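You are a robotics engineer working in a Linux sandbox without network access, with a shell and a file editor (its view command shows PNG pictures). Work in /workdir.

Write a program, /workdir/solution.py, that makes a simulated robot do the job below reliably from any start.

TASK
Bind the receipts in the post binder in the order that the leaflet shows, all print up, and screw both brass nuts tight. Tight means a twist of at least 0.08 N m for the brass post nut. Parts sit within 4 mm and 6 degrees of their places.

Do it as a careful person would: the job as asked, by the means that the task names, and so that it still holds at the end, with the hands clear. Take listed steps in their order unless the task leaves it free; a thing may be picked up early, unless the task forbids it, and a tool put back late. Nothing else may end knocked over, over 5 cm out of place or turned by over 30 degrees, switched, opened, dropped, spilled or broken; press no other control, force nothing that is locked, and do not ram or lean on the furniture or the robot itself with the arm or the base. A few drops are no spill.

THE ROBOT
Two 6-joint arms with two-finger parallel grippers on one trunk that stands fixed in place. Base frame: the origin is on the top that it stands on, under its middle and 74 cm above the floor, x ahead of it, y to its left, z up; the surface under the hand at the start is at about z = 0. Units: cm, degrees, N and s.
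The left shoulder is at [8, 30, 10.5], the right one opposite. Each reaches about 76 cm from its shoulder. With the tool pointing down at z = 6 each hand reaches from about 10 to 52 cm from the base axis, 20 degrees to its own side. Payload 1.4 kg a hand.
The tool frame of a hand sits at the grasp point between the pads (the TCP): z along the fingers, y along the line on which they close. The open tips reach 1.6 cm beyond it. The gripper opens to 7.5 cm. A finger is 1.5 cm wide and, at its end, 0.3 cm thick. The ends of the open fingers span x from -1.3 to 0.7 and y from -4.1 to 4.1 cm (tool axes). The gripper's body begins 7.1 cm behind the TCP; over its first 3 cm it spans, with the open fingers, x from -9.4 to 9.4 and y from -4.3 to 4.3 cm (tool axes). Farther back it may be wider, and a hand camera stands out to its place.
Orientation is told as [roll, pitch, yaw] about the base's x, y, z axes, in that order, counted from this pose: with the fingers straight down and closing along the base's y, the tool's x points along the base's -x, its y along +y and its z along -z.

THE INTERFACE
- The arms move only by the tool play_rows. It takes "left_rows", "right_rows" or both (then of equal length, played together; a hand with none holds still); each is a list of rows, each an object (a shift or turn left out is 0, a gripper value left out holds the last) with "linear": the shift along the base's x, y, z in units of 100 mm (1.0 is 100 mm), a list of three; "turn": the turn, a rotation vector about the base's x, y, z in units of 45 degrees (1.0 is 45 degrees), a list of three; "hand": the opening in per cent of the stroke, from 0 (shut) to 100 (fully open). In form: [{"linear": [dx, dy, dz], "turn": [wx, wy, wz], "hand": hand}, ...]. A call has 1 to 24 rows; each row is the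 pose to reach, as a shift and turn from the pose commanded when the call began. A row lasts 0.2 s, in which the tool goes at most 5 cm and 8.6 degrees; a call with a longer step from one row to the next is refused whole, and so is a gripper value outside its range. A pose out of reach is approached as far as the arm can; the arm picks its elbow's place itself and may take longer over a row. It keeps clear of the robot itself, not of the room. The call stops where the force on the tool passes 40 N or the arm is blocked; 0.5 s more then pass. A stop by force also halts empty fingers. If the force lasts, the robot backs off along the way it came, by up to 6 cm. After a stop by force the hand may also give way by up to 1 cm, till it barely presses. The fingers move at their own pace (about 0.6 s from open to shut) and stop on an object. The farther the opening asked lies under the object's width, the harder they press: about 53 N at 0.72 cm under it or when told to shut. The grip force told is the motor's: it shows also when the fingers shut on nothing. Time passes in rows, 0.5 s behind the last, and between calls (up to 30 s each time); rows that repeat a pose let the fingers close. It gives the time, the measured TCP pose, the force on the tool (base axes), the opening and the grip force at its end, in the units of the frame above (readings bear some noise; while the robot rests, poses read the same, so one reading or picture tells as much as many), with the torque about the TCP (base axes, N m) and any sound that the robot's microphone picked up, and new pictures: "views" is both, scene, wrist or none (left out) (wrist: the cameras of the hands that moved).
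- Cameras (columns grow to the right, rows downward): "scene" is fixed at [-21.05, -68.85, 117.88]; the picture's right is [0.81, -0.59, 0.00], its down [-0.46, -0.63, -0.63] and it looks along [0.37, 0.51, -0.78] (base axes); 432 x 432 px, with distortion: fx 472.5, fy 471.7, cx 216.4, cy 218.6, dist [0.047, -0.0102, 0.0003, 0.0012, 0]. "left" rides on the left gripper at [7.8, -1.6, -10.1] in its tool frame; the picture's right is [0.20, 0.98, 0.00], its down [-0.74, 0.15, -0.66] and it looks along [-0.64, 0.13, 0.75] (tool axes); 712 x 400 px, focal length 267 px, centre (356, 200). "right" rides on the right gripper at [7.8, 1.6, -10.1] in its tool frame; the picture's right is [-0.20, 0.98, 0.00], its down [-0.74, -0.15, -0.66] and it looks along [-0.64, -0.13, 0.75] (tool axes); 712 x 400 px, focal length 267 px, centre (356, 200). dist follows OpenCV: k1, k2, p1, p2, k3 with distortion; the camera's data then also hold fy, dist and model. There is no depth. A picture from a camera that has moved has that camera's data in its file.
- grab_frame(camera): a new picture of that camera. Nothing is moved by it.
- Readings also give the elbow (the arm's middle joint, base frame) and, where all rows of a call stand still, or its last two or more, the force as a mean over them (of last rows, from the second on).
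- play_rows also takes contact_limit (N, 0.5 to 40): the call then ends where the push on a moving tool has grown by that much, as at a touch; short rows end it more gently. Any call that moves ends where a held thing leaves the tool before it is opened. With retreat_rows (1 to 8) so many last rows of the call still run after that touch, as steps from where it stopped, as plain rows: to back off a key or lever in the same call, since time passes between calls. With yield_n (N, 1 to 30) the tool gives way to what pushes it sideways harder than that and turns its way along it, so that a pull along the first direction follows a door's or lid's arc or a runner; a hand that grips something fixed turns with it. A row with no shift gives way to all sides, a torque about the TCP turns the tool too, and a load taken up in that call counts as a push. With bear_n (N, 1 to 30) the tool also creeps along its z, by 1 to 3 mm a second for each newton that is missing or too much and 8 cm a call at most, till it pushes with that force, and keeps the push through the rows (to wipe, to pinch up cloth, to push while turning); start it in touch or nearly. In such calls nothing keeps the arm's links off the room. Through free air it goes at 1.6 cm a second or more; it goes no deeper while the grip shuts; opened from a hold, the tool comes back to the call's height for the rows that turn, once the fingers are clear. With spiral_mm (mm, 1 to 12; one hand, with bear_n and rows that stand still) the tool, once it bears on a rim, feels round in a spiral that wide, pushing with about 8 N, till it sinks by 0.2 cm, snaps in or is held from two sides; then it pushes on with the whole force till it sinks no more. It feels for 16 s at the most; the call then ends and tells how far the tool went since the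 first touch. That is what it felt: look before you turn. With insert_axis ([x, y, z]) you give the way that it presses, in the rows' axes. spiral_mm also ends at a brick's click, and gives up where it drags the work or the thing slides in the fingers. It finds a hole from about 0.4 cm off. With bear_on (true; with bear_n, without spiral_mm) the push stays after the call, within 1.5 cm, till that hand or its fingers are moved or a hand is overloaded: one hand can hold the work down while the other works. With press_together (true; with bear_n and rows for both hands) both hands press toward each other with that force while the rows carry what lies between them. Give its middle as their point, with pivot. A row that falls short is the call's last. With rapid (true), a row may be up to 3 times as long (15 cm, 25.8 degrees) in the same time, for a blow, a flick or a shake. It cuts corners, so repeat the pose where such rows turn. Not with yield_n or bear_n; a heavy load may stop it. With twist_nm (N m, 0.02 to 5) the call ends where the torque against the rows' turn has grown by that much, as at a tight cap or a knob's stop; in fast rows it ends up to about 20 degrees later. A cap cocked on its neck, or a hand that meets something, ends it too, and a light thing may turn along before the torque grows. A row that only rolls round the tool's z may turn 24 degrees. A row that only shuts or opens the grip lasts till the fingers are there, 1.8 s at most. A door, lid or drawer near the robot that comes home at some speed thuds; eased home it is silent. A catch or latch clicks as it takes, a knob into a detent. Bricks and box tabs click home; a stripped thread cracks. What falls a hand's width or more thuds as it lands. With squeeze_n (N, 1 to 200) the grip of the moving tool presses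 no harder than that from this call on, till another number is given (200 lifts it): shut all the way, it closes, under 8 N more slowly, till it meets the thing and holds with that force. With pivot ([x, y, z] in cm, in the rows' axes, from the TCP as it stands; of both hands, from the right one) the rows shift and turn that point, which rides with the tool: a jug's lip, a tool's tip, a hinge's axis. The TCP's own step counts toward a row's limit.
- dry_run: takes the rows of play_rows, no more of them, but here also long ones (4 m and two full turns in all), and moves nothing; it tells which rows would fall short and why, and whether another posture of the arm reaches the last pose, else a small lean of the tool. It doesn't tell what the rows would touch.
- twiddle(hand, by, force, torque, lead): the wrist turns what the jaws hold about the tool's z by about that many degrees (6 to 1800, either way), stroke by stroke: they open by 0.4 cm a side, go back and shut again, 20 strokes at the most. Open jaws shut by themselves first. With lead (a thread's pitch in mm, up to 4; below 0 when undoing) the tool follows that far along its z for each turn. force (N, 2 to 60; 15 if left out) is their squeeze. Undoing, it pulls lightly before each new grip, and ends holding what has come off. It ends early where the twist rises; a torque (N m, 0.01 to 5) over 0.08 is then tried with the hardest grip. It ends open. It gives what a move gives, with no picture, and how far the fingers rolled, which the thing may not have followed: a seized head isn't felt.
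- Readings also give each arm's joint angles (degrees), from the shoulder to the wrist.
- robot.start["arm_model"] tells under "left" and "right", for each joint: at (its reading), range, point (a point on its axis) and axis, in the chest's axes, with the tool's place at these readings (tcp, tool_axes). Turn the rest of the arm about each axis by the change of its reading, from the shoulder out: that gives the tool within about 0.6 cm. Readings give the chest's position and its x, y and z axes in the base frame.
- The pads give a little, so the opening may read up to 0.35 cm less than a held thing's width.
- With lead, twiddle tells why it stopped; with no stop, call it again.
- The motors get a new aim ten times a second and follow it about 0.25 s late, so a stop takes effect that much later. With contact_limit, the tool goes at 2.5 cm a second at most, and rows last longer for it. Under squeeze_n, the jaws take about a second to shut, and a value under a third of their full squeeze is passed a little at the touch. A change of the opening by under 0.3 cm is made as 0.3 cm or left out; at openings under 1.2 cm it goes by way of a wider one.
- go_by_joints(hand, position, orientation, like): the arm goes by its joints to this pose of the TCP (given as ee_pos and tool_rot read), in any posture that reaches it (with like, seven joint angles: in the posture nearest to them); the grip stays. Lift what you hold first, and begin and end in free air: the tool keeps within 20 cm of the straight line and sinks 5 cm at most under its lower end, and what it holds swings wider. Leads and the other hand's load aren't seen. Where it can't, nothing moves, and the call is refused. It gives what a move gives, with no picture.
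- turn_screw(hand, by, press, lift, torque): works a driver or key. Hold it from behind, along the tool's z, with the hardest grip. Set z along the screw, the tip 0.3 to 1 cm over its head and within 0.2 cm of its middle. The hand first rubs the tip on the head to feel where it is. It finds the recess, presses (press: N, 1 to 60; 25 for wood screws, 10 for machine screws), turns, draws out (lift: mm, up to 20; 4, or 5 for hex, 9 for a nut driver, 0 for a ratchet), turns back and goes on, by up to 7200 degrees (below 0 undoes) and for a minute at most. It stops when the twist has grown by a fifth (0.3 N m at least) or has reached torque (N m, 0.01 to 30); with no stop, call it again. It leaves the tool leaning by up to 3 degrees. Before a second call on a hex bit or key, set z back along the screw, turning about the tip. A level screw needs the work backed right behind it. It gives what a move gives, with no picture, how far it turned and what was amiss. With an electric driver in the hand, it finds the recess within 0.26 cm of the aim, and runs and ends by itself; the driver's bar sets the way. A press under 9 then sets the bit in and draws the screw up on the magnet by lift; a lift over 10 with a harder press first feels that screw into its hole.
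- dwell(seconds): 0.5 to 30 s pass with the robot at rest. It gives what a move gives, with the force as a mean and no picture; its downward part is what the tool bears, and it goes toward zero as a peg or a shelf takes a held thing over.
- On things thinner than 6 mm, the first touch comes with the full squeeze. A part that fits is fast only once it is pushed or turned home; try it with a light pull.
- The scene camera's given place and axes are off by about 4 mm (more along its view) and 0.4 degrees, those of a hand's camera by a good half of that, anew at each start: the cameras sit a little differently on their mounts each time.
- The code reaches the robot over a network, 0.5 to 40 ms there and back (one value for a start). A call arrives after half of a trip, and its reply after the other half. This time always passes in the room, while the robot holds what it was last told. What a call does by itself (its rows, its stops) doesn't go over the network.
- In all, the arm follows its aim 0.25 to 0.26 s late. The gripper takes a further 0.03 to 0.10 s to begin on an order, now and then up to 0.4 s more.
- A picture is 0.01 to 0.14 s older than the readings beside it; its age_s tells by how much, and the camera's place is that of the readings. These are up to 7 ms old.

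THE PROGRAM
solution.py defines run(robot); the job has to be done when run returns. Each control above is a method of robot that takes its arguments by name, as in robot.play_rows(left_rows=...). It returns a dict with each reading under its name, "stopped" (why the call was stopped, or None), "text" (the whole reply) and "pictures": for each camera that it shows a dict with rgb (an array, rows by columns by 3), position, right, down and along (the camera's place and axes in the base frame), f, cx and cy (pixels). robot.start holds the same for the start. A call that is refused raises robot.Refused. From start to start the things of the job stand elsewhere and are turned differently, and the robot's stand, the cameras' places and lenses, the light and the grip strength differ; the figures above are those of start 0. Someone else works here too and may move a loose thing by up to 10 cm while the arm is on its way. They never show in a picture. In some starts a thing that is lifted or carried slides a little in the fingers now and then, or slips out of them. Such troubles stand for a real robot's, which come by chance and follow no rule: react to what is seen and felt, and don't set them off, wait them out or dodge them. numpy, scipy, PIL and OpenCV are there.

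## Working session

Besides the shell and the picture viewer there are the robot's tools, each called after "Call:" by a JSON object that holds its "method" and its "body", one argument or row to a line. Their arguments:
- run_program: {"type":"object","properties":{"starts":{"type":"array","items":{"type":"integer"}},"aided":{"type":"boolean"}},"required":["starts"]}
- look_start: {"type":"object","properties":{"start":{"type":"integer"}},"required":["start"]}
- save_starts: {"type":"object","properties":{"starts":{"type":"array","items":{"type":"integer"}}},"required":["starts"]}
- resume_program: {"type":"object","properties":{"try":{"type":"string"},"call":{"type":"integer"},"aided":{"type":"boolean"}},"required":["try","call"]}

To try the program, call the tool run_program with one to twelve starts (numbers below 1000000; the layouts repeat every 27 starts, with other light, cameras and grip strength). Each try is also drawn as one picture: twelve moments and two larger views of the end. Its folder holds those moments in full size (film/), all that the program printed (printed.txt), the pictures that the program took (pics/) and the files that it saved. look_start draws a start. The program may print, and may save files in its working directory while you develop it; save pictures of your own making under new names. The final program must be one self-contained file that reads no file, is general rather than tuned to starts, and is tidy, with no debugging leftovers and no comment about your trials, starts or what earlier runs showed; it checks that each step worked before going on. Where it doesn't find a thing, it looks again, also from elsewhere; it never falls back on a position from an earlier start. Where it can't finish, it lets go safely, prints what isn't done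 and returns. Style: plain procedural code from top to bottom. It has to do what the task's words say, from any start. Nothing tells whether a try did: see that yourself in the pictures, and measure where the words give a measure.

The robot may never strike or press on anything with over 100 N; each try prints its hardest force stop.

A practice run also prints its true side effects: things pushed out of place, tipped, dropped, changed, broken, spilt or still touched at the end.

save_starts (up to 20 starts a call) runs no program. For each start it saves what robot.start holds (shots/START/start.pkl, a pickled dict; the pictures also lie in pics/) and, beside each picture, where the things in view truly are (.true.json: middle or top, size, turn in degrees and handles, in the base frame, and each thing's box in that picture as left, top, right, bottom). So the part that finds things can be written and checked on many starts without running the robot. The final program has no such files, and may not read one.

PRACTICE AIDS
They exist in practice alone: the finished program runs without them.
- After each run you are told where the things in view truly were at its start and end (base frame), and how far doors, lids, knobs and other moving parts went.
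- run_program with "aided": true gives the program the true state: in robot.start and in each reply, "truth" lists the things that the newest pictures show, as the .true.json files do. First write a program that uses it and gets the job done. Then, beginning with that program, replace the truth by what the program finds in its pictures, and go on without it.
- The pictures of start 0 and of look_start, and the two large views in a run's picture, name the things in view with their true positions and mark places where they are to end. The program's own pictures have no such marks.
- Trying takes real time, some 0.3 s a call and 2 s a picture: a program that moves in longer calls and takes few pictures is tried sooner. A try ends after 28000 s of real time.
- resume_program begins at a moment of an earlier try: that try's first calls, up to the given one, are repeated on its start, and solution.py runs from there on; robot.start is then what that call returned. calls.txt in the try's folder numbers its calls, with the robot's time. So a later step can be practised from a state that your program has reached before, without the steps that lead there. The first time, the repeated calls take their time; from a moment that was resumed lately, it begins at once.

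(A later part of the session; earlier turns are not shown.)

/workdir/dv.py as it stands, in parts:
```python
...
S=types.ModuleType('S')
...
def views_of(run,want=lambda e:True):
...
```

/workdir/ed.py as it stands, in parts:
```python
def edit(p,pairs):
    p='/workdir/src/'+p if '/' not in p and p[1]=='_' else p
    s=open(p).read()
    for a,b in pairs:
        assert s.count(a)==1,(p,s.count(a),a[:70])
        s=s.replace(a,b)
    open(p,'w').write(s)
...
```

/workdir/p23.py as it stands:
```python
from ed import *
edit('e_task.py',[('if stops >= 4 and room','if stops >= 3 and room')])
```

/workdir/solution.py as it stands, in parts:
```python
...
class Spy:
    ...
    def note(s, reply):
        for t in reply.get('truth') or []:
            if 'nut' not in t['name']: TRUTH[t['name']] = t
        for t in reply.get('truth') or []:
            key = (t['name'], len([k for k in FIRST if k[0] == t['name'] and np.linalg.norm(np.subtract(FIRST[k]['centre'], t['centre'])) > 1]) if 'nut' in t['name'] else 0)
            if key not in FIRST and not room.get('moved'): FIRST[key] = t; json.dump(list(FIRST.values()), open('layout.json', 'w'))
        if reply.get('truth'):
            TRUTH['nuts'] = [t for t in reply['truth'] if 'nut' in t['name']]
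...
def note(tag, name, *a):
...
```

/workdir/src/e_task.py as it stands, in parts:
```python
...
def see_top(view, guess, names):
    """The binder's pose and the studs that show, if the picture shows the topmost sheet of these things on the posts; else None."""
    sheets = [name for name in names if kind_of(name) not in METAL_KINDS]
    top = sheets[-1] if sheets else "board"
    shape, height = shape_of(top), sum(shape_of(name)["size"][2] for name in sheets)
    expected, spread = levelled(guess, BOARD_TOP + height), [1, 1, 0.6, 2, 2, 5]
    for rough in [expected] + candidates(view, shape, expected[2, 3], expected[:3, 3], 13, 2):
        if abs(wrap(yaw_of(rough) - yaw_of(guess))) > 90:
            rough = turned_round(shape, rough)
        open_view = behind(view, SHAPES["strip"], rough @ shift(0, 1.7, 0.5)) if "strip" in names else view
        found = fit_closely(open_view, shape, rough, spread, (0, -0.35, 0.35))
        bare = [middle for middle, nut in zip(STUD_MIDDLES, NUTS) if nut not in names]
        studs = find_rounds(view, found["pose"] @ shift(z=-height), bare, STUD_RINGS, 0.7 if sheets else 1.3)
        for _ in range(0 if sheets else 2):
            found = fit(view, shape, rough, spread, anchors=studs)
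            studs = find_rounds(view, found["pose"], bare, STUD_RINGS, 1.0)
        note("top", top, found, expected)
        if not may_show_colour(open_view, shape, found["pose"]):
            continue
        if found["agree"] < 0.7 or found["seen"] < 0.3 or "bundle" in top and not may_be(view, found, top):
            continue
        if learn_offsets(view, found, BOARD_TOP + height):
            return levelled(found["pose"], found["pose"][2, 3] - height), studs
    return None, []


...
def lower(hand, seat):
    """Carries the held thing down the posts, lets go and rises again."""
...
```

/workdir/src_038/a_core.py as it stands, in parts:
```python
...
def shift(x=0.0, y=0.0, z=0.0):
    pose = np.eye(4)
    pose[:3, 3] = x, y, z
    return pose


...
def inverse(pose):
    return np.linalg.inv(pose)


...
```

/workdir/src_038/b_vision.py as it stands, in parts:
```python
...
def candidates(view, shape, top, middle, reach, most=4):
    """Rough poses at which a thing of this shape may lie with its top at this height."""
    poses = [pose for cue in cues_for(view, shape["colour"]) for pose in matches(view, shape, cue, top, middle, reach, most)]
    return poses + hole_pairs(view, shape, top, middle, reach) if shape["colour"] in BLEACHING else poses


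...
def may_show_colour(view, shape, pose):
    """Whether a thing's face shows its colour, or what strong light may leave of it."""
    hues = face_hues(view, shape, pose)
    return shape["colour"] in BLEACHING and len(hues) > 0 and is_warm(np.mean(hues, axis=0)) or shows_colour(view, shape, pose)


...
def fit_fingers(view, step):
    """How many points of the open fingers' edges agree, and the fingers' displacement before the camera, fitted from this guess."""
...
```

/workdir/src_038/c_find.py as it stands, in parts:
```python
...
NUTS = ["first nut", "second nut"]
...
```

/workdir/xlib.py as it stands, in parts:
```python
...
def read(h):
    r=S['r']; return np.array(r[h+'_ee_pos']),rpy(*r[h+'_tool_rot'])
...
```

View /workdir/v/a.png

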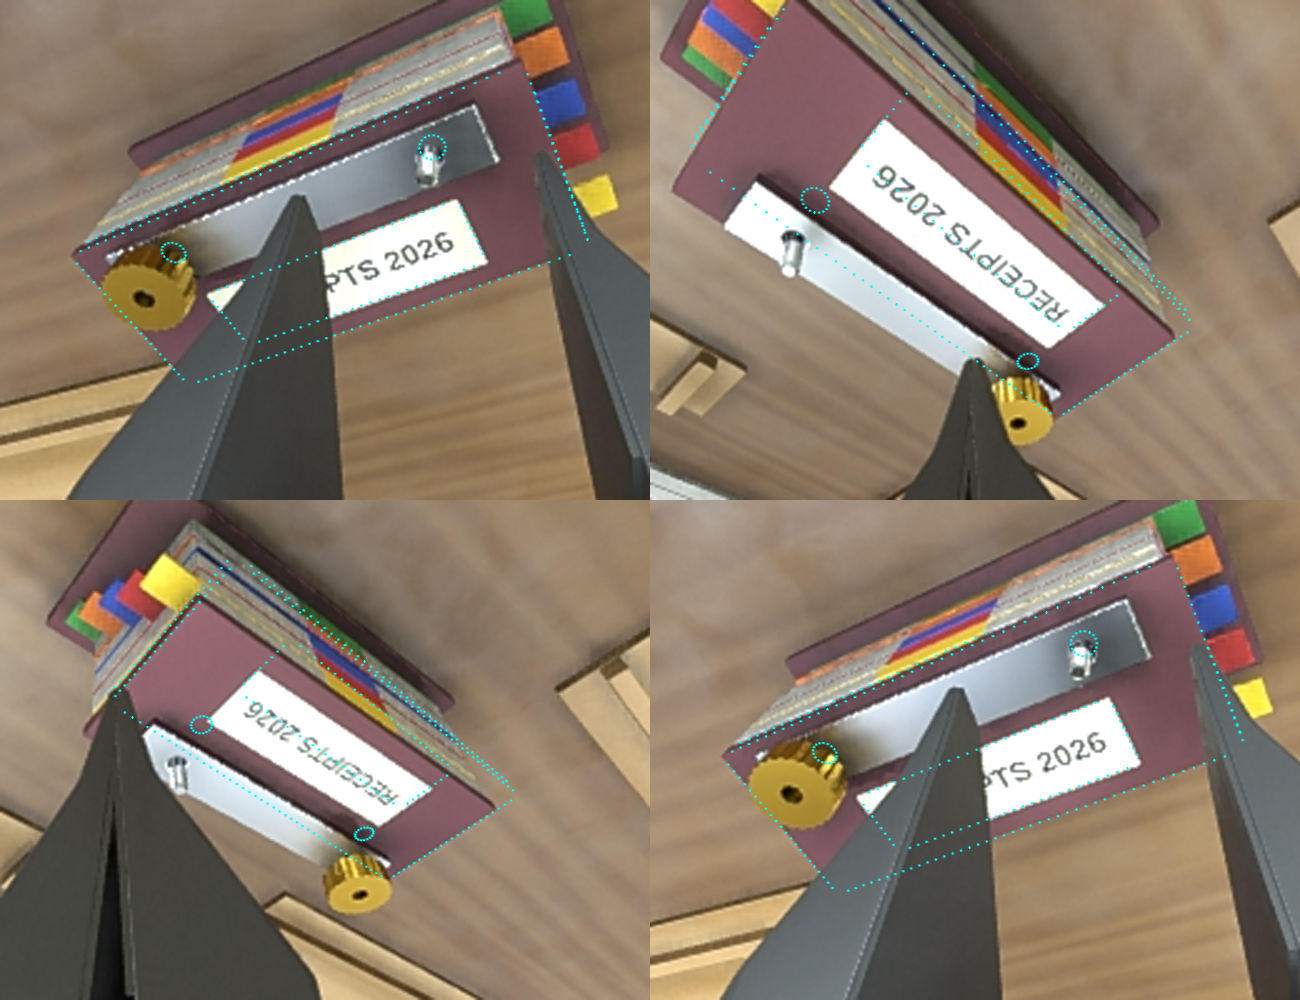

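```bash
cd /workdir && cat > p24.py <<'E'
from ed import *
edit('e_task.py',[('''    for rough in [expected] + candidates(view, shape, expected[2, 3], expected[:3, 3], 13, 2):
''','''    beside = [expected @ shift(y=aside) for aside in (-1.2, 1.2)]
    for rough in [expected] + candidates(view, shape, expected[2, 3], expected[:3, 3], 13, 2) + beside:
'''),
('''        if not may_show_colour(open_view, shape, found["pose"]):
''','''        if not may_show_colour(open_view, shape, found["pose"]) and not (NUTS[0] in names and found["agree"] > 0.9):
''')])
E
python3 p24.py; cat > t112.py <<'E'
from dv import *
run=sys.argv[1];ns=[int(x) for x in sys.argv[2:]];ims=[]
for v in views_of(run,lambda e:e['n'] in ns):
    e=v['log'];g=e['things']['board'] if e['tag']=='look_at' else e['binder'];out=[]
    S.note=lambda t,n,*a:out.append('%.2f %s'%(a[0]['agree'],(S.inverse(a[1])@a[0]['pose'])[:2,3])) if t=='top' else None
    b,st=S.see_top(v,g,e['bound']);print(e['n'],b is not None,len(st),out)
E
python3 t112.py 038_start333 675 677 679 681 687 689 691 693| cut -c1-200
```

```text
675 True 1 ['0.94 [-0.02 -0.52]']
677 True 1 ['0.65 [-0.42  0.18]', '0.69 [-0.4  -0.41]', '0.65 [-0.36 -1.19]', '0.98 [-0.5   1.13]']
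679 True 0 ['0.54 [-0.52  0.12]', '0.68 [-0.3  -0.26]', '0.70 [-0.23 -1.08]', '0.98 [-0.32  1.13]']
681 True 0 ['0.70 [-0.88  0.41]', '0.64 [-0.78  0.25]', '0.54 [-0.83 -1.15]', '0.97 [-0.76  0.95]']
687 True 1 ['0.94 [-0.01 -0.46]']
689 True 1 ['0.63 [-0.43  0.17]', '0.68 [-0.39 -0.44]', '0.66 [-0.36 -1.2 ]', '0.97 [-0.48  1.09]']
691 True 0 ['0.58 [-0.42  0.13]', '0.68 [-0.38 -0.3 ]', '0.69 [-0.32 -1.14]', '0.96 [-0.34  1.03]']
693 True 0 ['0.91 [-0.74  0.82]']
```

```bash
cd /workdir && ./mkfinal && cat > lint.py <<'E'
import ast,re,collections,builtins
src=open('solution.py').read();tree=ast.parse(src)
loads=collections.Counter(n.id for n in ast.walk(tree) if isinstance(n,ast.Name) and isinstance(n.ctx,ast.Load))
top=set()
for n in tree.body:
    if isinstance(n,(ast.FunctionDef,ast.ClassDef)): top.add(n.name)
    elif isinstance(n,(ast.Import,ast.ImportFrom)): top|={a.asname or a.name for a in n.names}
    else: top|={m.id for m in ast.walk(n) if isinstance(m,ast.Name) and isinstance(m.ctx,ast.Store)}
print('unused top',[t for t in top if not loads[t]])
defs=[n.name for n in tree.body if isinstance(n,ast.FunctionDef)];print('twice',[d for d,c in collections.Counter(defs).items() if c>1])
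for f in tree.body:
    if isinstance(f,ast.FunctionDef):
        st={m.id for m in ast.walk(f) if isinstance(m,ast.Name) and isinstance(m.ctx,ast.Store)}|{a.arg for m in ast.walk(f) if isinstance(m,ast.arguments) for a in m.args+m.kwonlyargs+[x for x in(m.vararg,m.kwarg) if x]}
        st|={m.name for m in ast.walk(f) if isinstance(m,(ast.FunctionDef,ast.ExceptHandler)) and m is not f and m.name}
        ld={m.id for m in ast.walk(f) if isinstance(m,ast.Name) and isinstance(m.ctx,ast.Load)}
        if st-ld-{'_'}: print(f.name,'unused',st-ld-{'_'})
        if ld-st-top-set(dir(builtins)): print(f.name,'UNDEFINED',ld-st-top-set(dir(builtins)))
        sh=st&set(defs)
        if sh: print(f.name,'shadows',sh)
print('longest',max(map(len,src.splitlines())),'lines',len(src.splitlines()))
print([l for l in src.splitlines() if re.search(r'open\(|truth|pickle|debug|trial|TODO|start \d',l)][:10])
print([l.strip() for l in src.splitlines() if 'print(' in l])
E
python3 lint.py | cut -c1-600
```

```text
1913 lines
unused top []
twice []
backward shadows {'lower'}
look shadows {'travel'}
level_grid shadows {'reach'}
matches shadows {'reach'}
hole_pairs shadows {'reach'}
candidates shadows {'reach'}
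outline shadows {'lower'}
find_edges shadows {'reach'}
fit_edges shadows {'reach'}
fit_fingers shadows {'reach'}
learn_mount unused {'agreeing'}
clutter_at shadows {'spot'}
relay shadows {'spot'}
draw_in shadows {'behind'}
plan_strokes shadows {'run'}
longest 146 lines 1913
['    def misses(trial):', '        return np.ravel([pixels(view, carry(guess @ nudge(trial), point)) - at for point, at in anchors])', '        def residuals(trial):', '            gaps = ((pixels(view, carry(guess @ nudge(trial), points[good])) - edges[good]) * across[good]).sum(axis=1)', '            return np.r_[gaps, np.tile(misses(trial), 6)]', '        def residuals(trial):', '            return ((pixels(view, carry(nudge(trial), points)) - edges) * across).sum(axis=1)[strength > 0.15]', '        step = solve(lambda trial: 2 * (pixels(view, carry(binder @ nudge(trial), middles)) - seen)
['def footprint(name):', 'points = gripper() if arm["holds"] is None else np.vstack([gripper(), carry(arm["grasped"], footprint(arm["holds"]))])', 'points = carry_each(spots, footprint(name))', 'view, points = look_at(hand, spot[:3, 3]), carry(spot, footprint(name))', 'return to_shoulder < 14.2 and gap_to(carry(things[name], footprint(name)), things["board"], "board") < 6', 'print(*arguments, "-", trouble)', 'print("while clearing up -", further)', 'print("Not done: " + "; ".join(undone) if undone else "The receipts are bound and both nuts are tight.")']
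```

```bash
cd /workdir && cat mkfinal && cat lint.py | head -60 && grep -n "agreeing" src/*.py | cut -c1-220 && grep -n "trial" src/*.py | cut -c1-200
```

```text
#!/usr/bin/env python3
import glob,re,py_compile
text=''.join(open(f).read() for f in sorted(glob.glob('/workdir/src/[a-e]_*.py')))
text=''.join(l for l in text.splitlines(True) if not re.match(r'\s*note\(',l))
assert 'note(' not in text.replace('Notes','')
open('/workdir/solution.py','w').write(text)
py_compile.compile('/workdir/solution.py',doraise=True)
print(len(text.splitlines()),'lines')
import ast,re,collections,builtins
src=open('solution.py').read();tree=ast.parse(src)
loads=collections.Counter(n.id for n in ast.walk(tree) if isinstance(n,ast.Name) and isinstance(n.ctx,ast.Load))
top=set()
for n in tree.body:
    if isinstance(n,(ast.FunctionDef,ast.ClassDef)): top.add(n.name)
    elif isinstance(n,(ast.Import,ast.ImportFrom)): top|={a.asname or a.name for a in n.names}
    else: top|={m.id for m in ast.walk(n) if isinstance(m,ast.Name) and isinstance(m.ctx,ast.Store)}
print('unused top',[t for t in top if not loads[t]])
defs=[n.name for n in tree.body if isinstance(n,ast.FunctionDef)];print('twice',[d for d,c in collections.Counter(defs).items() if c>1])
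for f in tree.body:
    if isinstance(f,ast.FunctionDef):
        st={m.id for m in ast.walk(f) if isinstance(m,ast.Name) and isinstance(m.ctx,ast.Store)}|{a.arg for m in ast.walk(f) if isinstance(m,ast.arguments) for a in m.args+m.kwonlyargs+[x for x in(m.vararg,m.kwarg) if x]}
        st|={m.name for m in ast.walk(f) if isinstance(m,(ast.FunctionDef,ast.ExceptHandler)) and m is not f and m.name}
        ld={m.id for m in ast.walk(f) if isinstance(m,ast.Name) and isinstance(m.ctx,ast.Load)}
        if st-ld-{'_'}: print(f.name,'unused',st-ld-{'_'})
        if ld-st-top-set(dir(builtins)): print(f.name,'UNDEFINED',ld-st-top-set(dir(builtins)))
        sh=st&set(defs)
        if sh: print(f.name,'shadows',sh)
print('longest',max(map(len,src.splitlines())),'lines',len(src.splitlines()))
print([l for l in src.splitlines() if re.search(r'open\(|truth|pickle|debug|trial|TODO|start \d',l)][:10])
print([l.strip() for l in src.splitlines() if 'print(' in l])
src/b_vision.py:305:    agreeing = (np.abs(residuals(step)[:good.sum()]) < 0.9).sum()
src/b_vision.py:306:    return dict(pose=guess @ nudge(step), covariance=covariance, agree=agreeing / max(seen.sum(), 1), seen=seen.mean())
src/b_vision.py:458:    agreeing, step = max((fit_fingers(view, guess) for guess in guesses), key=lambda found: found[0])
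src/b_vision.py:459:    note("mount", hand, step, agreeing)
src/b_vision.py:283:    def misses(trial):
src/b_vision.py:284:        return np.ravel([pixels(view, carry(guess @ nudge(trial), point)) - at for point, at in anchors])
src/b_vision.py:300:        def residuals(trial):
src/b_vision.py:301:            gaps = ((pixels(view, carry(guess @ nudge(trial), points[good])) - edges[good]) * across[good]).sum(axis=1)
src/b_vision.py:302:            return np.r_[gaps, np.tile(misses(trial), 6)]
src/b_vision.py:447:        def residuals(trial):
src/b_vision.py:448:            return ((pixels(view, carry(nudge(trial), points)) - edges) * across).sum(axis=1)[strength > 0.15]
src/e_task.py:240:        step = solve(lambda trial: 2 * (pixels(view, carry(binder @ nudge(trial), middles)) - seen).ravel(), np.zeros(6),
```

```bash
cd /workdir && cat ed.py && sed -n 280,306p src/b_vision.py && sed -n 436,464p src/b_vision.py && sed -n 232,246p src/e_task.py
```

```text
def edit(p,pairs):
    p='/workdir/src/'+p if '/' not in p and p[1]=='_' else p
    s=open(p).read()
    for a,b in pairs:
        assert s.count(a)==1,(p,s.count(a),a[:70])
        s=s.replace(a,b)
    open(p,'w').write(s)
def between(p,a,b,new):
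    p='/workdir/src/'+p
    s=open(p).read();i=s.index(a);j=s.index(b,i);open(p,'w').write(s[:i]+new+s[j:])


def fit_edges(view, shape, guess, spread, reaches, anchors, cue, rough_edges, fine_edges):
    def misses(trial):
        return np.ravel([pixels(view, carry(guess @ nudge(trial), point)) - at for point, at in anchors])

    step = solve(misses, np.zeros(6), spread, scale=20)[0]
    for number, reach in enumerate([*reaches, 3, 2, 2]):
        rough = number < len(reaches)
        pose = guess @ nudge(step)
        points, outward = outline(shape, carry(inverse(pose), view["pose"][:3, 3]), rough_edges if rough else fine_edges)
        if rough:
            image, least = likeness(view, shape["colour"]) if cue == "hue" else view[cue], 0.25
        else:
            image, least = view["rgb"], 7
            if len(shape["holes"]):
                points, outward = (np.vstack(pair) for pair in zip((points, outward), hole_rims(shape)))
        edges, across, strength, seen = find_edges(view, pose, points, outward, reach, image, rough)
        good = strength > least

        def residuals(trial):
            gaps = ((pixels(view, carry(guess @ nudge(trial), points[good])) - edges[good]) * across[good]).sum(axis=1)
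            return np.r_[gaps, np.tile(misses(trial), 6)]

        step, covariance = solve(residuals, step, spread, scale=reach / 4)
    agreeing = (np.abs(residuals(step)[:good.sum()]) < 0.9).sum()
    return dict(pose=guess @ nudge(step), covariance=covariance, agree=agreeing / max(seen.sum(), 1), seen=seen.mean())
    return "orange" if red > 0.36 else "yellow"


def fit_fingers(view, step):
    """How many points of the open fingers' edges agree, and the fingers' displacement before the camera, fitted from this guess."""
    darkness, mirror = -np.log(view["rgb"].max(axis=2) + 10), [-SIDE[view["hand"]], 1, 1]
    points = np.vstack([np.linspace(first, last, 12) for first, last in FINGER_EDGES]) * mirror
    outward = np.repeat([np.cross(last / last[2] - first / first[2], [0, 0, 1]) for first, last in FINGER_EDGES], 12, axis=0) * mirror
    for reach in (10, 6, 3, 2):
        edges, across, strength, _ = find_edges(view, nudge(step), points, outward, reach, darkness, True)

        def residuals(trial):
            return ((pixels(view, carry(nudge(trial), points)) - edges) * across).sum(axis=1)[strength > 0.15]

        step = solve(residuals, step, [0.15, 0.15, 0.3, 0.2, 0.2, 0.2], scale=reach / 4)[0]
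    return (np.abs(residuals(step)) < 0.9).sum(), step


def learn_mount(hand, picture):
    """Corrects the camera's place on the hand by where the open fingers show in its picture."""
    view = dict(make_view(hand, picture), pose=np.eye(4), clear=np.ones((400, 712), np.float32))
    guesses = [np.array([x, 0, z, 0, 0, 0]) for x in (0, -0.3, 0.3) for z in (0, -0.7, 0.7)]
    agreeing, step = max((fit_fingers(view, guess) for guess in guesses), key=lambda found: found[0])
    note("mount", hand, step, agreeing)
    arms[hand]["mount"] = arms[hand]["mount"] @ inverse(nudge(step))


def learn_offsets(view, found, top):
    """Corrects the arm's joint offsets by a thing that is known to lie level with its top at this height."""

def see_binder(view, guess, names):
    """The binder's exact pose, if the picture shows it with these things on the posts; else None."""
    binder, studs = see_top(view, guess, names)
    if binder is None or len(studs) < (0 if "strip" in names else 1 if names else 2):
        return None
    if studs:
        middles, seen = map(np.array, zip(*studs))
        step = solve(lambda trial: 2 * (pixels(view, carry(binder @ nudge(trial), middles)) - seen).ravel(), np.zeros(6),
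                     [0.2, 0.2, 0.1, 0.01, 0.01, 1.0 if len(studs) == 2 else 0.2], scale=5)[0]
        note("studs", "", (seen - pixels(view, carry(binder, middles))).ravel(), step[[0, 1, 2, 5]])
        binder = binder @ nudge(step)
    if "strip" in names:
        newest = names[-1] in NUTS and names[-1] not in tight
        return binder if shows_strip(view, binder) and (not newest or shows_nut(view, binder, names[-1])) else None
```

```bash
cd /workdir && python3 lint.py | cut -c1-1500
```

```text
unused top []
twice []
backward shadows {'lower'}
look shadows {'travel'}
level_grid shadows {'reach'}
matches shadows {'reach'}
hole_pairs shadows {'reach'}
candidates shadows {'reach'}
outline shadows {'lower'}
find_edges shadows {'reach'}
fit_edges shadows {'reach'}
fit_fingers shadows {'reach'}
learn_mount unused {'agreeing'}
clutter_at shadows {'spot'}
relay shadows {'spot'}
draw_in shadows {'behind'}
plan_strokes shadows {'run'}
longest 146 lines 1913
['    def misses(trial):', '        return np.ravel([pixels(view, carry(guess @ nudge(trial), point)) - at for point, at in anchors])', '        def residuals(trial):', '            gaps = ((pixels(view, carry(guess @ nudge(trial), points[good])) - edges[good]) * across[good]).sum(axis=1)', '            return np.r_[gaps, np.tile(misses(trial), 6)]', '        def residuals(trial):', '            return ((pixels(view, carry(nudge(trial), points)) - edges) * across).sum(axis=1)[strength > 0.15]', '        step = solve(lambda trial: 2 * (pixels(view, carry(binder @ nudge(trial), middles)) - seen).ravel(), np.zeros(6),']
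['def footprint(name):', 'points = gripper() if arm["holds"] is None else np.vstack([gripper(), carry(arm["grasped"], footprint(arm["holds"]))])', 'points = carry_each(spots, footprint(name))', 'view, points = look_at(hand, spot[:3, 3]), carry(spot, footprint(name))', 'return to_shoulder < 14.2 and gap_to(carry(things[name], footprint(name)), things["board"], "board") < 6', 'print(*arguments, "-", trouble)', 'print("while clearing up -", further)', 'print("Not done: " + "; ".join(undone) if undone else "The receipts are bound and both nuts are tight.")']
```

```bash
cd /workdir && grep -n "^def \(lower\|travel\|reach\|spot\|behind\|run\)\b" src/*.py | cut -c1-170; python3 - <<'E'
import ast,re
src=open('solution.py').read();tree=ast.parse(src);L=src.splitlines()
want={'backward':'lower','look':'travel','outline':'lower','clutter_at':'spot','relay':'spot','draw_in':'behind','plan_strokes':'run'}
for f in tree.body:
    if isinstance(f,ast.FunctionDef) and f.name in want:
        print('==',f.name)
        for i in range(f.lineno-1,f.end_lineno):
            if re.search(r'\b'+want[f.name]+r'\b',L[i]): print(L[i][:170])
print([ (i+1,l.strip()[:110]) for i,l in enumerate(L) if re.search(r'\breach\(',l)])
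print([ (i+1,l.strip()[:110]) for i,l in enumerate(L) if re.search(r'\b(spot|behind)\(',l)])
print(len([1 for l in L if re.search(r'\bchange\b',l)]), [l.strip()[:100] for l in L if re.search(r'\bchange\b',l)])
E
```

```text
src/a_core.py:211:def reach(hand, pose):
src/b_vision.py:347:def spot(view, image, pose, middle, radius):
src/d_plan.py:111:def travel(hand, pose, opening=None):
src/e_task.py:198:def behind(view, shape, pose):
src/e_task.py:438:def lower(hand, seat):
src/e_task.py:643:def run(robot):
== backward
    upper, lower = 26.4, np.hypot(6, 24.5)
    cosine = (out ** 2 + rise ** 2 - upper ** 2 - lower ** 2) / (2 * upper * lower)
    shoulder = np.arctan2(out, rise) - np.arctan2(lower * np.sin(bend), upper + lower * cosine)
== look
    travel = np.abs(arm["q"] - arm["seen_at"]).max()
    arm["doubt"] = arm["doubt"] + np.eye(6) * (0.007 * travel) ** 2
== outline
    lower = points - [0, 0, shape.get("side", height)] * faces_eye[:, None]
    parts = [(lower if edges == "body" else points, outward)]
        distinct = np.linalg.norm(np.cross(points - eye, lower - eye), axis=1) > 0.011 * ((points - eye) ** 2).sum(axis=1)
        parts.append((lower[distinct], outward[distinct]))
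== clutter_at
def clutter_at(view, name, spot):
    """The points on and round a spot for a thing at which the picture shows something else than the table or that thing."""
    points = carry(spot, [(x, y, 0.8 - height) for x in np.arange(-length / 2 - 0.6, ahead + 0.7, 0.4)
== relay
def relay(name, hand, grip, spot):
    """Moves a thing to a spot from which it is easier to take, if a look at that spot shows it to be bare."""
    view, points = look_at(hand, spot[:3, 3]), carry(spot, footprint(name))
    clutter = clutter_at(view, name, spot)
    room["clutter"].append(spot[:3, 3])
    lay_down(hand, shift(z=fingertip_depth(hand)) @ spot @ inverse(arms[hand]["grasped"]))
== draw_in
    """Draws a thing that lies too far off for any grip nearer, with the shut fingers behind it."""
        behind = carry(pose, [along, away * (width / 2 + 2.4), 0])
        hook = facing(hand, *bearing_of(hand, behind), 0.75 * np.sin(np.radians(lean)), lean) @ shift(-FINGER_MIDDLE, 0, -FINGER_END)
== plan_strokes
        for run in np.split(np.arange(len(yaws)), np.flatnonzero(np.isinf(costs))):
            if len(run) > 5:
                plans.append((costs[run[1:]].mean() - len(run) + lean + setbacks(name, hand, grip) / 3, hand, grip, yaws[run[1:]]))
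[(211, 'def reach(hand, pose):'), (227, 'path.append(reach(hand, between))'), (1039, 'first, last = arm["q"], reach(hand, pose)'), (1287, 'return forward(hand, reach(hand, pose) - RUN_UP * [0, 1, 0.5, 0, 0, 0] + arms[hand]["offset"])'), (1308, 'approach(hand, reach(hand, above), learn=0.7)'), (1334, 'approach(hand, reach(hand, tool), learn=0 if held_off else 0.4)'), (1390, 'approach(hand, reach(hand, tool), learn=0)'), (1561, 'approach(hand, reach(hand, pose))'), (1587, 'q = reach(hand, shift(*ERRORS[chances.argmax()]) @ touching @ inverse(arm["grasped"]))'), (1797, 'approach(hand, reach(hand, lying(*centre, yaw) @ grip), learn=0.4)'), (1804, 'approach(hand, reach(hand, tool), learn=0.4)'), (1827, 'stroke = [reach(hand, lying(*centre, yaws[0] + angle) @ shift(z=PITCH * angle / 360) @ grip) for angle in turn'), (1837, 'follow(hand, [reach(hand, lying(*centre, yaws[0] + angle) @ shift(z=0.3) @ grip) for angle in turned[reached::')]
[(603, 'def spot(view, image, pose, middle, radius):'), (614, 'inside = spot(view, view["rgb"], pose, hole, 0.16)'), (660, 'face, tab = (spot(view, view["rgb"], pose, (x, SHAPES[colour + " card"]["tab"], 0), 0.25) for x in (5.9, 7.1))'), (669, 'rows = [[spot(view, likeness(view, "maroon"), pose, (x, y, 0), 0.4) for x in (-2, -0.7, 0.7, 2)] for y in (-1.'), (677, 'hues = [spot(view, view["hue"], pose, (0, y, 0), 0.6) for y in (-2, -1, 0, 1, 2)]'), (782, 'hue = spot(view, view["hue"], pose, (0, 0, 0), 0.7)'), (1464, 'def behind(view, shape, pose):'), (1482, 'open_view = behind(view, SHAPES["strip"], rough @ shift(0, 1.7, 0.5)) if "strip" in names else view')]
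5 ['change = shoulder_turn(hand, arm["q"], depth)', 'change += np.sign(change) * LAG', 'play(hand, [arm["q"] + arm["bias"] + change * part for part in (0.2, 0.4, 0.6, 0.8, 1, 1)])', 'def unevenness(change):', 'pose = forward(hand, view["q"] + change[:6]) @ arm["mount"] @ in_camera @ nudge(change[6:])']
```

```bash
cd /workdir && cp -r src src_044 && cp solution.py solution_before_tidy.py && grep -n "joints_for\|mean_round\|leaving_out\|forearm\|\bfoot\b\|\bswung\b\|\bstretch\b" src/*.py | cut -c1-140 | head; sed -n 211,216p src/a_core.py; sed -n 347,352p src/b_vision.py; sed -n 198,206p src/e_task.py; grep -n "travel" src/*.py | cut -c1-150; grep -n "\blower\b" src/*.py | cut -c1-150
```

```text
src/a_core.py:127:def joints_for(hand, pose):
src/a_core.py:212:    q = joints_for(hand, pose)
src/d_plan.py:82:    """For a tool pose, or for each of many, how much room the gripper and its camera have beside the arm's foot and the tr
src/d_plan.py:94:        if leeway(joints_for(hand, tilted)) > 1.5:
src/d_plan.py:107:            return joints_for(hand, higher)
src/d_plan.py:230:    q, body = joints_for(hand, tools), carry_each(tools, gripper(opening))
src/d_plan.py:231:    room_left = np.min([leeway(joints_for(hand, shift(z=lift) @ tools)) for lift in lifts], axis=0)
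src/e_task.py:148:    """Whether a thing lies so close between an arm's foot and the binder that a high stack would bar the way to it."""
src/e_task.py:174:        if leeway(joints_for(hand, shift(z=2) @ hook)) > 1 and is_clear(body, floor=-3) and carry(hook, WRIST_MOTOR)[0] < 
src/e_task.py:459:    tool = max(poses @ grip, key=lambda pose: leeway(joints_for(hand, pose)))
def reach(hand, pose):
    q = joints_for(hand, pose)
    if leeway(q) < -2:
        raise Trouble("a pose is out of reach")
    return q

def spot(view, image, pose, middle, radius):
    """The mean of an image over a disc on a thing's face, or None if that is hidden."""
    points = np.vstack([circle(np.array(middle), radius * part, 8)[0] for part in (0.5, 1)])
    at = pixels(view, carry(pose, points))[None]
    return sample(image, at)[0].mean(axis=0) if sample(view["clear"], at).min() > 0.99 else None

def behind(view, shape, pose):
    """The view without the part that a thing at this pose hides."""
    length, width, height = shape["size"]
    corners = [(x * (length / 2 + 0.3), y * (width / 2 + 0.3), z) for x in (-1, 1) for y in (-1, 1) for z in (0.2, -height)]
    border = cv2.convexHull(np.int32(np.clip(pixels(view, carry(pose, corners)), -999, 1999)))
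    return dict(view, clear=cv2.fillConvexPoly(view["clear"].copy(), border, 0))


def see_top(view, guess, names):
src/b_vision.py:99:    travel = np.abs(arm["q"] - arm["seen_at"]).max()
src/b_vision.py:100:    arm["doubt"] = arm["doubt"] + np.eye(6) * (0.007 * travel) ** 2
src/d_plan.py:111:def travel(hand, pose, opening=None):
src/d_plan.py:138:        travel(other, aside)
src/d_plan.py:151:    travel(hand, min(choices, key=lambda choice: choice[0])[1], opening=0)
src/e_task.py:35:        travel(hand, ahead_of(hand, above), opening_for(name))
src/e_task.py:41:            travel(hand, ahead_of(hand, above), opening_for(name))
src/e_task.py:120:    travel(hand, above)
src/e_task.py:180:    travel(hand, over(hand, hook, 4), opening=0)
src/e_task.py:298:        travel(hand, ahead_of(hand, pose), opening)
src/e_task.py:426:    travel(hand, over(hand, touching @ inverse(arm["grasped"]), HOVER + 1.7))
src/e_task.py:461:    travel(hand, above, opening=0)
src/e_task.py:562:    travel(hand, lying(*centre, yaws[0]) @ shift(z=2) @ grip, 5.0)
src/e_task.py:618:        travel(hand, forward(hand, raised(hand, arms[hand]["q"], CRUISE + 1, 19) + arms[hand]["offset"]))
src/a_core.py:15:RUN_UP = np.array([1.0, 1.5, 2.0, -2.1, 2.5, 2.0])  # joint steps that together lower the tool about straight
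src/a_core.py:112:    upper, lower = 26.4, np.hypot(6, 24.5)
src/a_core.py:113:    cosine = (out ** 2 + rise ** 2 - upper ** 2 - lower ** 2) / (2 * upper * lower)
src/a_core.py:115:    shoulder = np.arctan2(out, rise) - np.arctan2(lower * np.sin(bend), upper + lower * cosine)
src/b_vision.py:231:    lower = points - [0, 0, shape.get("side", height)] * faces_eye[:, None]
src/b_vision.py:232:    parts = [(lower if edges == "body" else points, outward)]
src/b_vision.py:234:        distinct = np.linalg.norm(np.cross(points - eye, lower - eye), axis=1) > 0.011 * ((points - eye) ** 2).sum(axis=1)
src/b_vision.py:235:        parts.append((lower[distinct], outward[distinct]))
src/e_task.py:438:def lower(hand, seat):
src/e_task.py:507:        lower(hand, seat)
```

```bash
cd /workdir && python3 - <<'E'
import re,glob
from ed import edit
for p in glob.glob('src/[a-e]_*.py'):
    s=open(p).read()
    s=re.sub(r'\breach\(hand','reaching(hand',s)
    s=re.sub(r'\bspot\(view','disc_mean(view',s)
    s=re.sub(r'\bbehind\(view','view_past(view',s)
    s=re.sub(r'\btrial\b','change',s)
    open(p,'w').write(s)
edit('b_vision.py',[('''    agreeing, step = max((fit_fingers(view, guess) for guess in guesses), key=lambda found: found[0])
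    note("mount", hand, step, agreeing)''','''    step = max((fit_fingers(view, guess) for guess in guesses), key=lambda found: found[0])[1]
    note("mount", hand, step)'''),
('    travel = np.abs(arm["q"]','    moved = np.abs(arm["q"]'),('(0.007 * travel)','(0.007 * moved)'),
('    lower = points - [0, 0','    foot = points - [0, 0'),('parts = [(lower if','parts = [(foot if'),('points - eye, lower - eye','points - eye, foot - eye'),('(lower[distinct]','(foot[distinct]')])
edit('a_core.py',[('upper, lower = 26.4','upper, fore = 26.4'),('upper ** 2 - lower ** 2) / (2 * upper * lower)','upper ** 2 - fore ** 2) / (2 * upper * fore)'),('lower * np.sin(bend), upper + lower * cosine','fore * np.sin(bend), upper + fore * cosine')])
edit('e_task.py',[('for run in np.split','for span in np.split'),('if len(run) > 5','if len(span) > 5'),('costs[run[1:]].mean() - len(run)','costs[span[1:]].mean() - len(span)'),('yaws[run[1:]]','yaws[span[1:]]')])
E
./mkfinal && python3 lint.py | cut -c1-400; diff solution_before_tidy.py solution.py | grep '^>' | cut -c1-170
```

```text
1913 lines
unused top ['run']
twice []
longest 146 lines 1913
[]
['def footprint(name):', 'points = gripper() if arm["holds"] is None else np.vstack([gripper(), carry(arm["grasped"], footprint(arm["holds"]))])', 'points = carry_each(spots, footprint(name))', 'view, points = look_at(hand, spot[:3, 3]), carry(spot, footprint(name))', 'return to_shoulder < 14.2 and gap_to(carry(things[name], footprint(name)), things["board"], "board") < 6', 'print(*arguments, "-",
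>     upper, fore = 26.4, np.hypot(6, 24.5)
>     cosine = (out ** 2 + rise ** 2 - upper ** 2 - fore ** 2) / (2 * upper * fore)
>     shoulder = np.arctan2(out, rise) - np.arctan2(fore * np.sin(bend), upper + fore * cosine)
> def reaching(hand, pose):
>         path.append(reaching(hand, between))
>     moved = np.abs(arm["q"] - arm["seen_at"]).max()
>     arm["doubt"] = arm["doubt"] + np.eye(6) * (0.007 * moved) ** 2
>     foot = points - [0, 0, shape.get("side", height)] * faces_eye[:, None]
>     parts = [(foot if edges == "body" else points, outward)]
>         distinct = np.linalg.norm(np.cross(points - eye, foot - eye), axis=1) > 0.011 * ((points - eye) ** 2).sum(axis=1)
>         parts.append((foot[distinct], outward[distinct]))
>     def misses(change):
>         return np.ravel([pixels(view, carry(guess @ nudge(change), point)) - at for point, at in anchors])
>         def residuals(change):
>             gaps = ((pixels(view, carry(guess @ nudge(change), points[good])) - edges[good]) * across[good]).sum(axis=1)
>             return np.r_[gaps, np.tile(misses(change), 6)]
> def disc_mean(view, image, pose, middle, radius):
>         inside = disc_mean(view, view["rgb"], pose, hole, 0.16)
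>         face, tab = (disc_mean(view, view["rgb"], pose, (x, SHAPES[colour + " card"]["tab"], 0), 0.25) for x in (5.9, 7.1))
>     rows = [[disc_mean(view, likeness(view, "maroon"), pose, (x, y, 0), 0.4) for x in (-2, -0.7, 0.7, 2)] for y in (-1.1, 1.1)]
>     hues = [disc_mean(view, view["hue"], pose, (0, y, 0), 0.6) for y in (-2, -1, 0, 1, 2)]
>         def residuals(change):
>             return ((pixels(view, carry(nudge(change), points)) - edges) * across).sum(axis=1)[strength > 0.15]
>     step = max((fit_fingers(view, guess) for guess in guesses), key=lambda found: found[0])[1]
>         hue = disc_mean(view, view["hue"], pose, (0, 0, 0), 0.7)
>     first, last = arm["q"], reaching(hand, pose)
>     return forward(hand, reaching(hand, pose) - RUN_UP * [0, 1, 0.5, 0, 0, 0] + arms[hand]["offset"])
>         approach(hand, reaching(hand, above), learn=0.7)
>         approach(hand, reaching(hand, tool), learn=0 if held_off else 0.4)
>     approach(hand, reaching(hand, tool), learn=0)
> def view_past(view, shape, pose):
>         open_view = view_past(view, SHAPES["strip"], rough @ shift(0, 1.7, 0.5)) if "strip" in names else view
>         step = solve(lambda change: 2 * (pixels(view, carry(binder @ nudge(change), middles)) - seen).ravel(), np.zeros(6),
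>         approach(hand, reaching(hand, pose))
>     q = reaching(hand, shift(*ERRORS[chances.argmax()]) @ touching @ inverse(arm["grasped"]))
>         for span in np.split(np.arange(len(yaws)), np.flatnonzero(np.isinf(costs))):
>             if len(span) > 5:
>                 plans.append((costs[span[1:]].mean() - len(span) + lean + setbacks(name, hand, grip) / 3, hand, grip, yaws[span[1:]]))
>     approach(hand, reaching(hand, lying(*centre, yaw) @ grip), learn=0.4)
>             approach(hand, reaching(hand, tool), learn=0.4)
>         stroke = [reaching(hand, lying(*centre, yaws[0] + angle) @ shift(z=PITCH * angle / 360) @ grip) for angle in turned]
>         follow(hand, [reaching(hand, lying(*centre, yaws[0] + angle) @ shift(z=0.3) @ grip) for angle in turned[reached::-1]])
```

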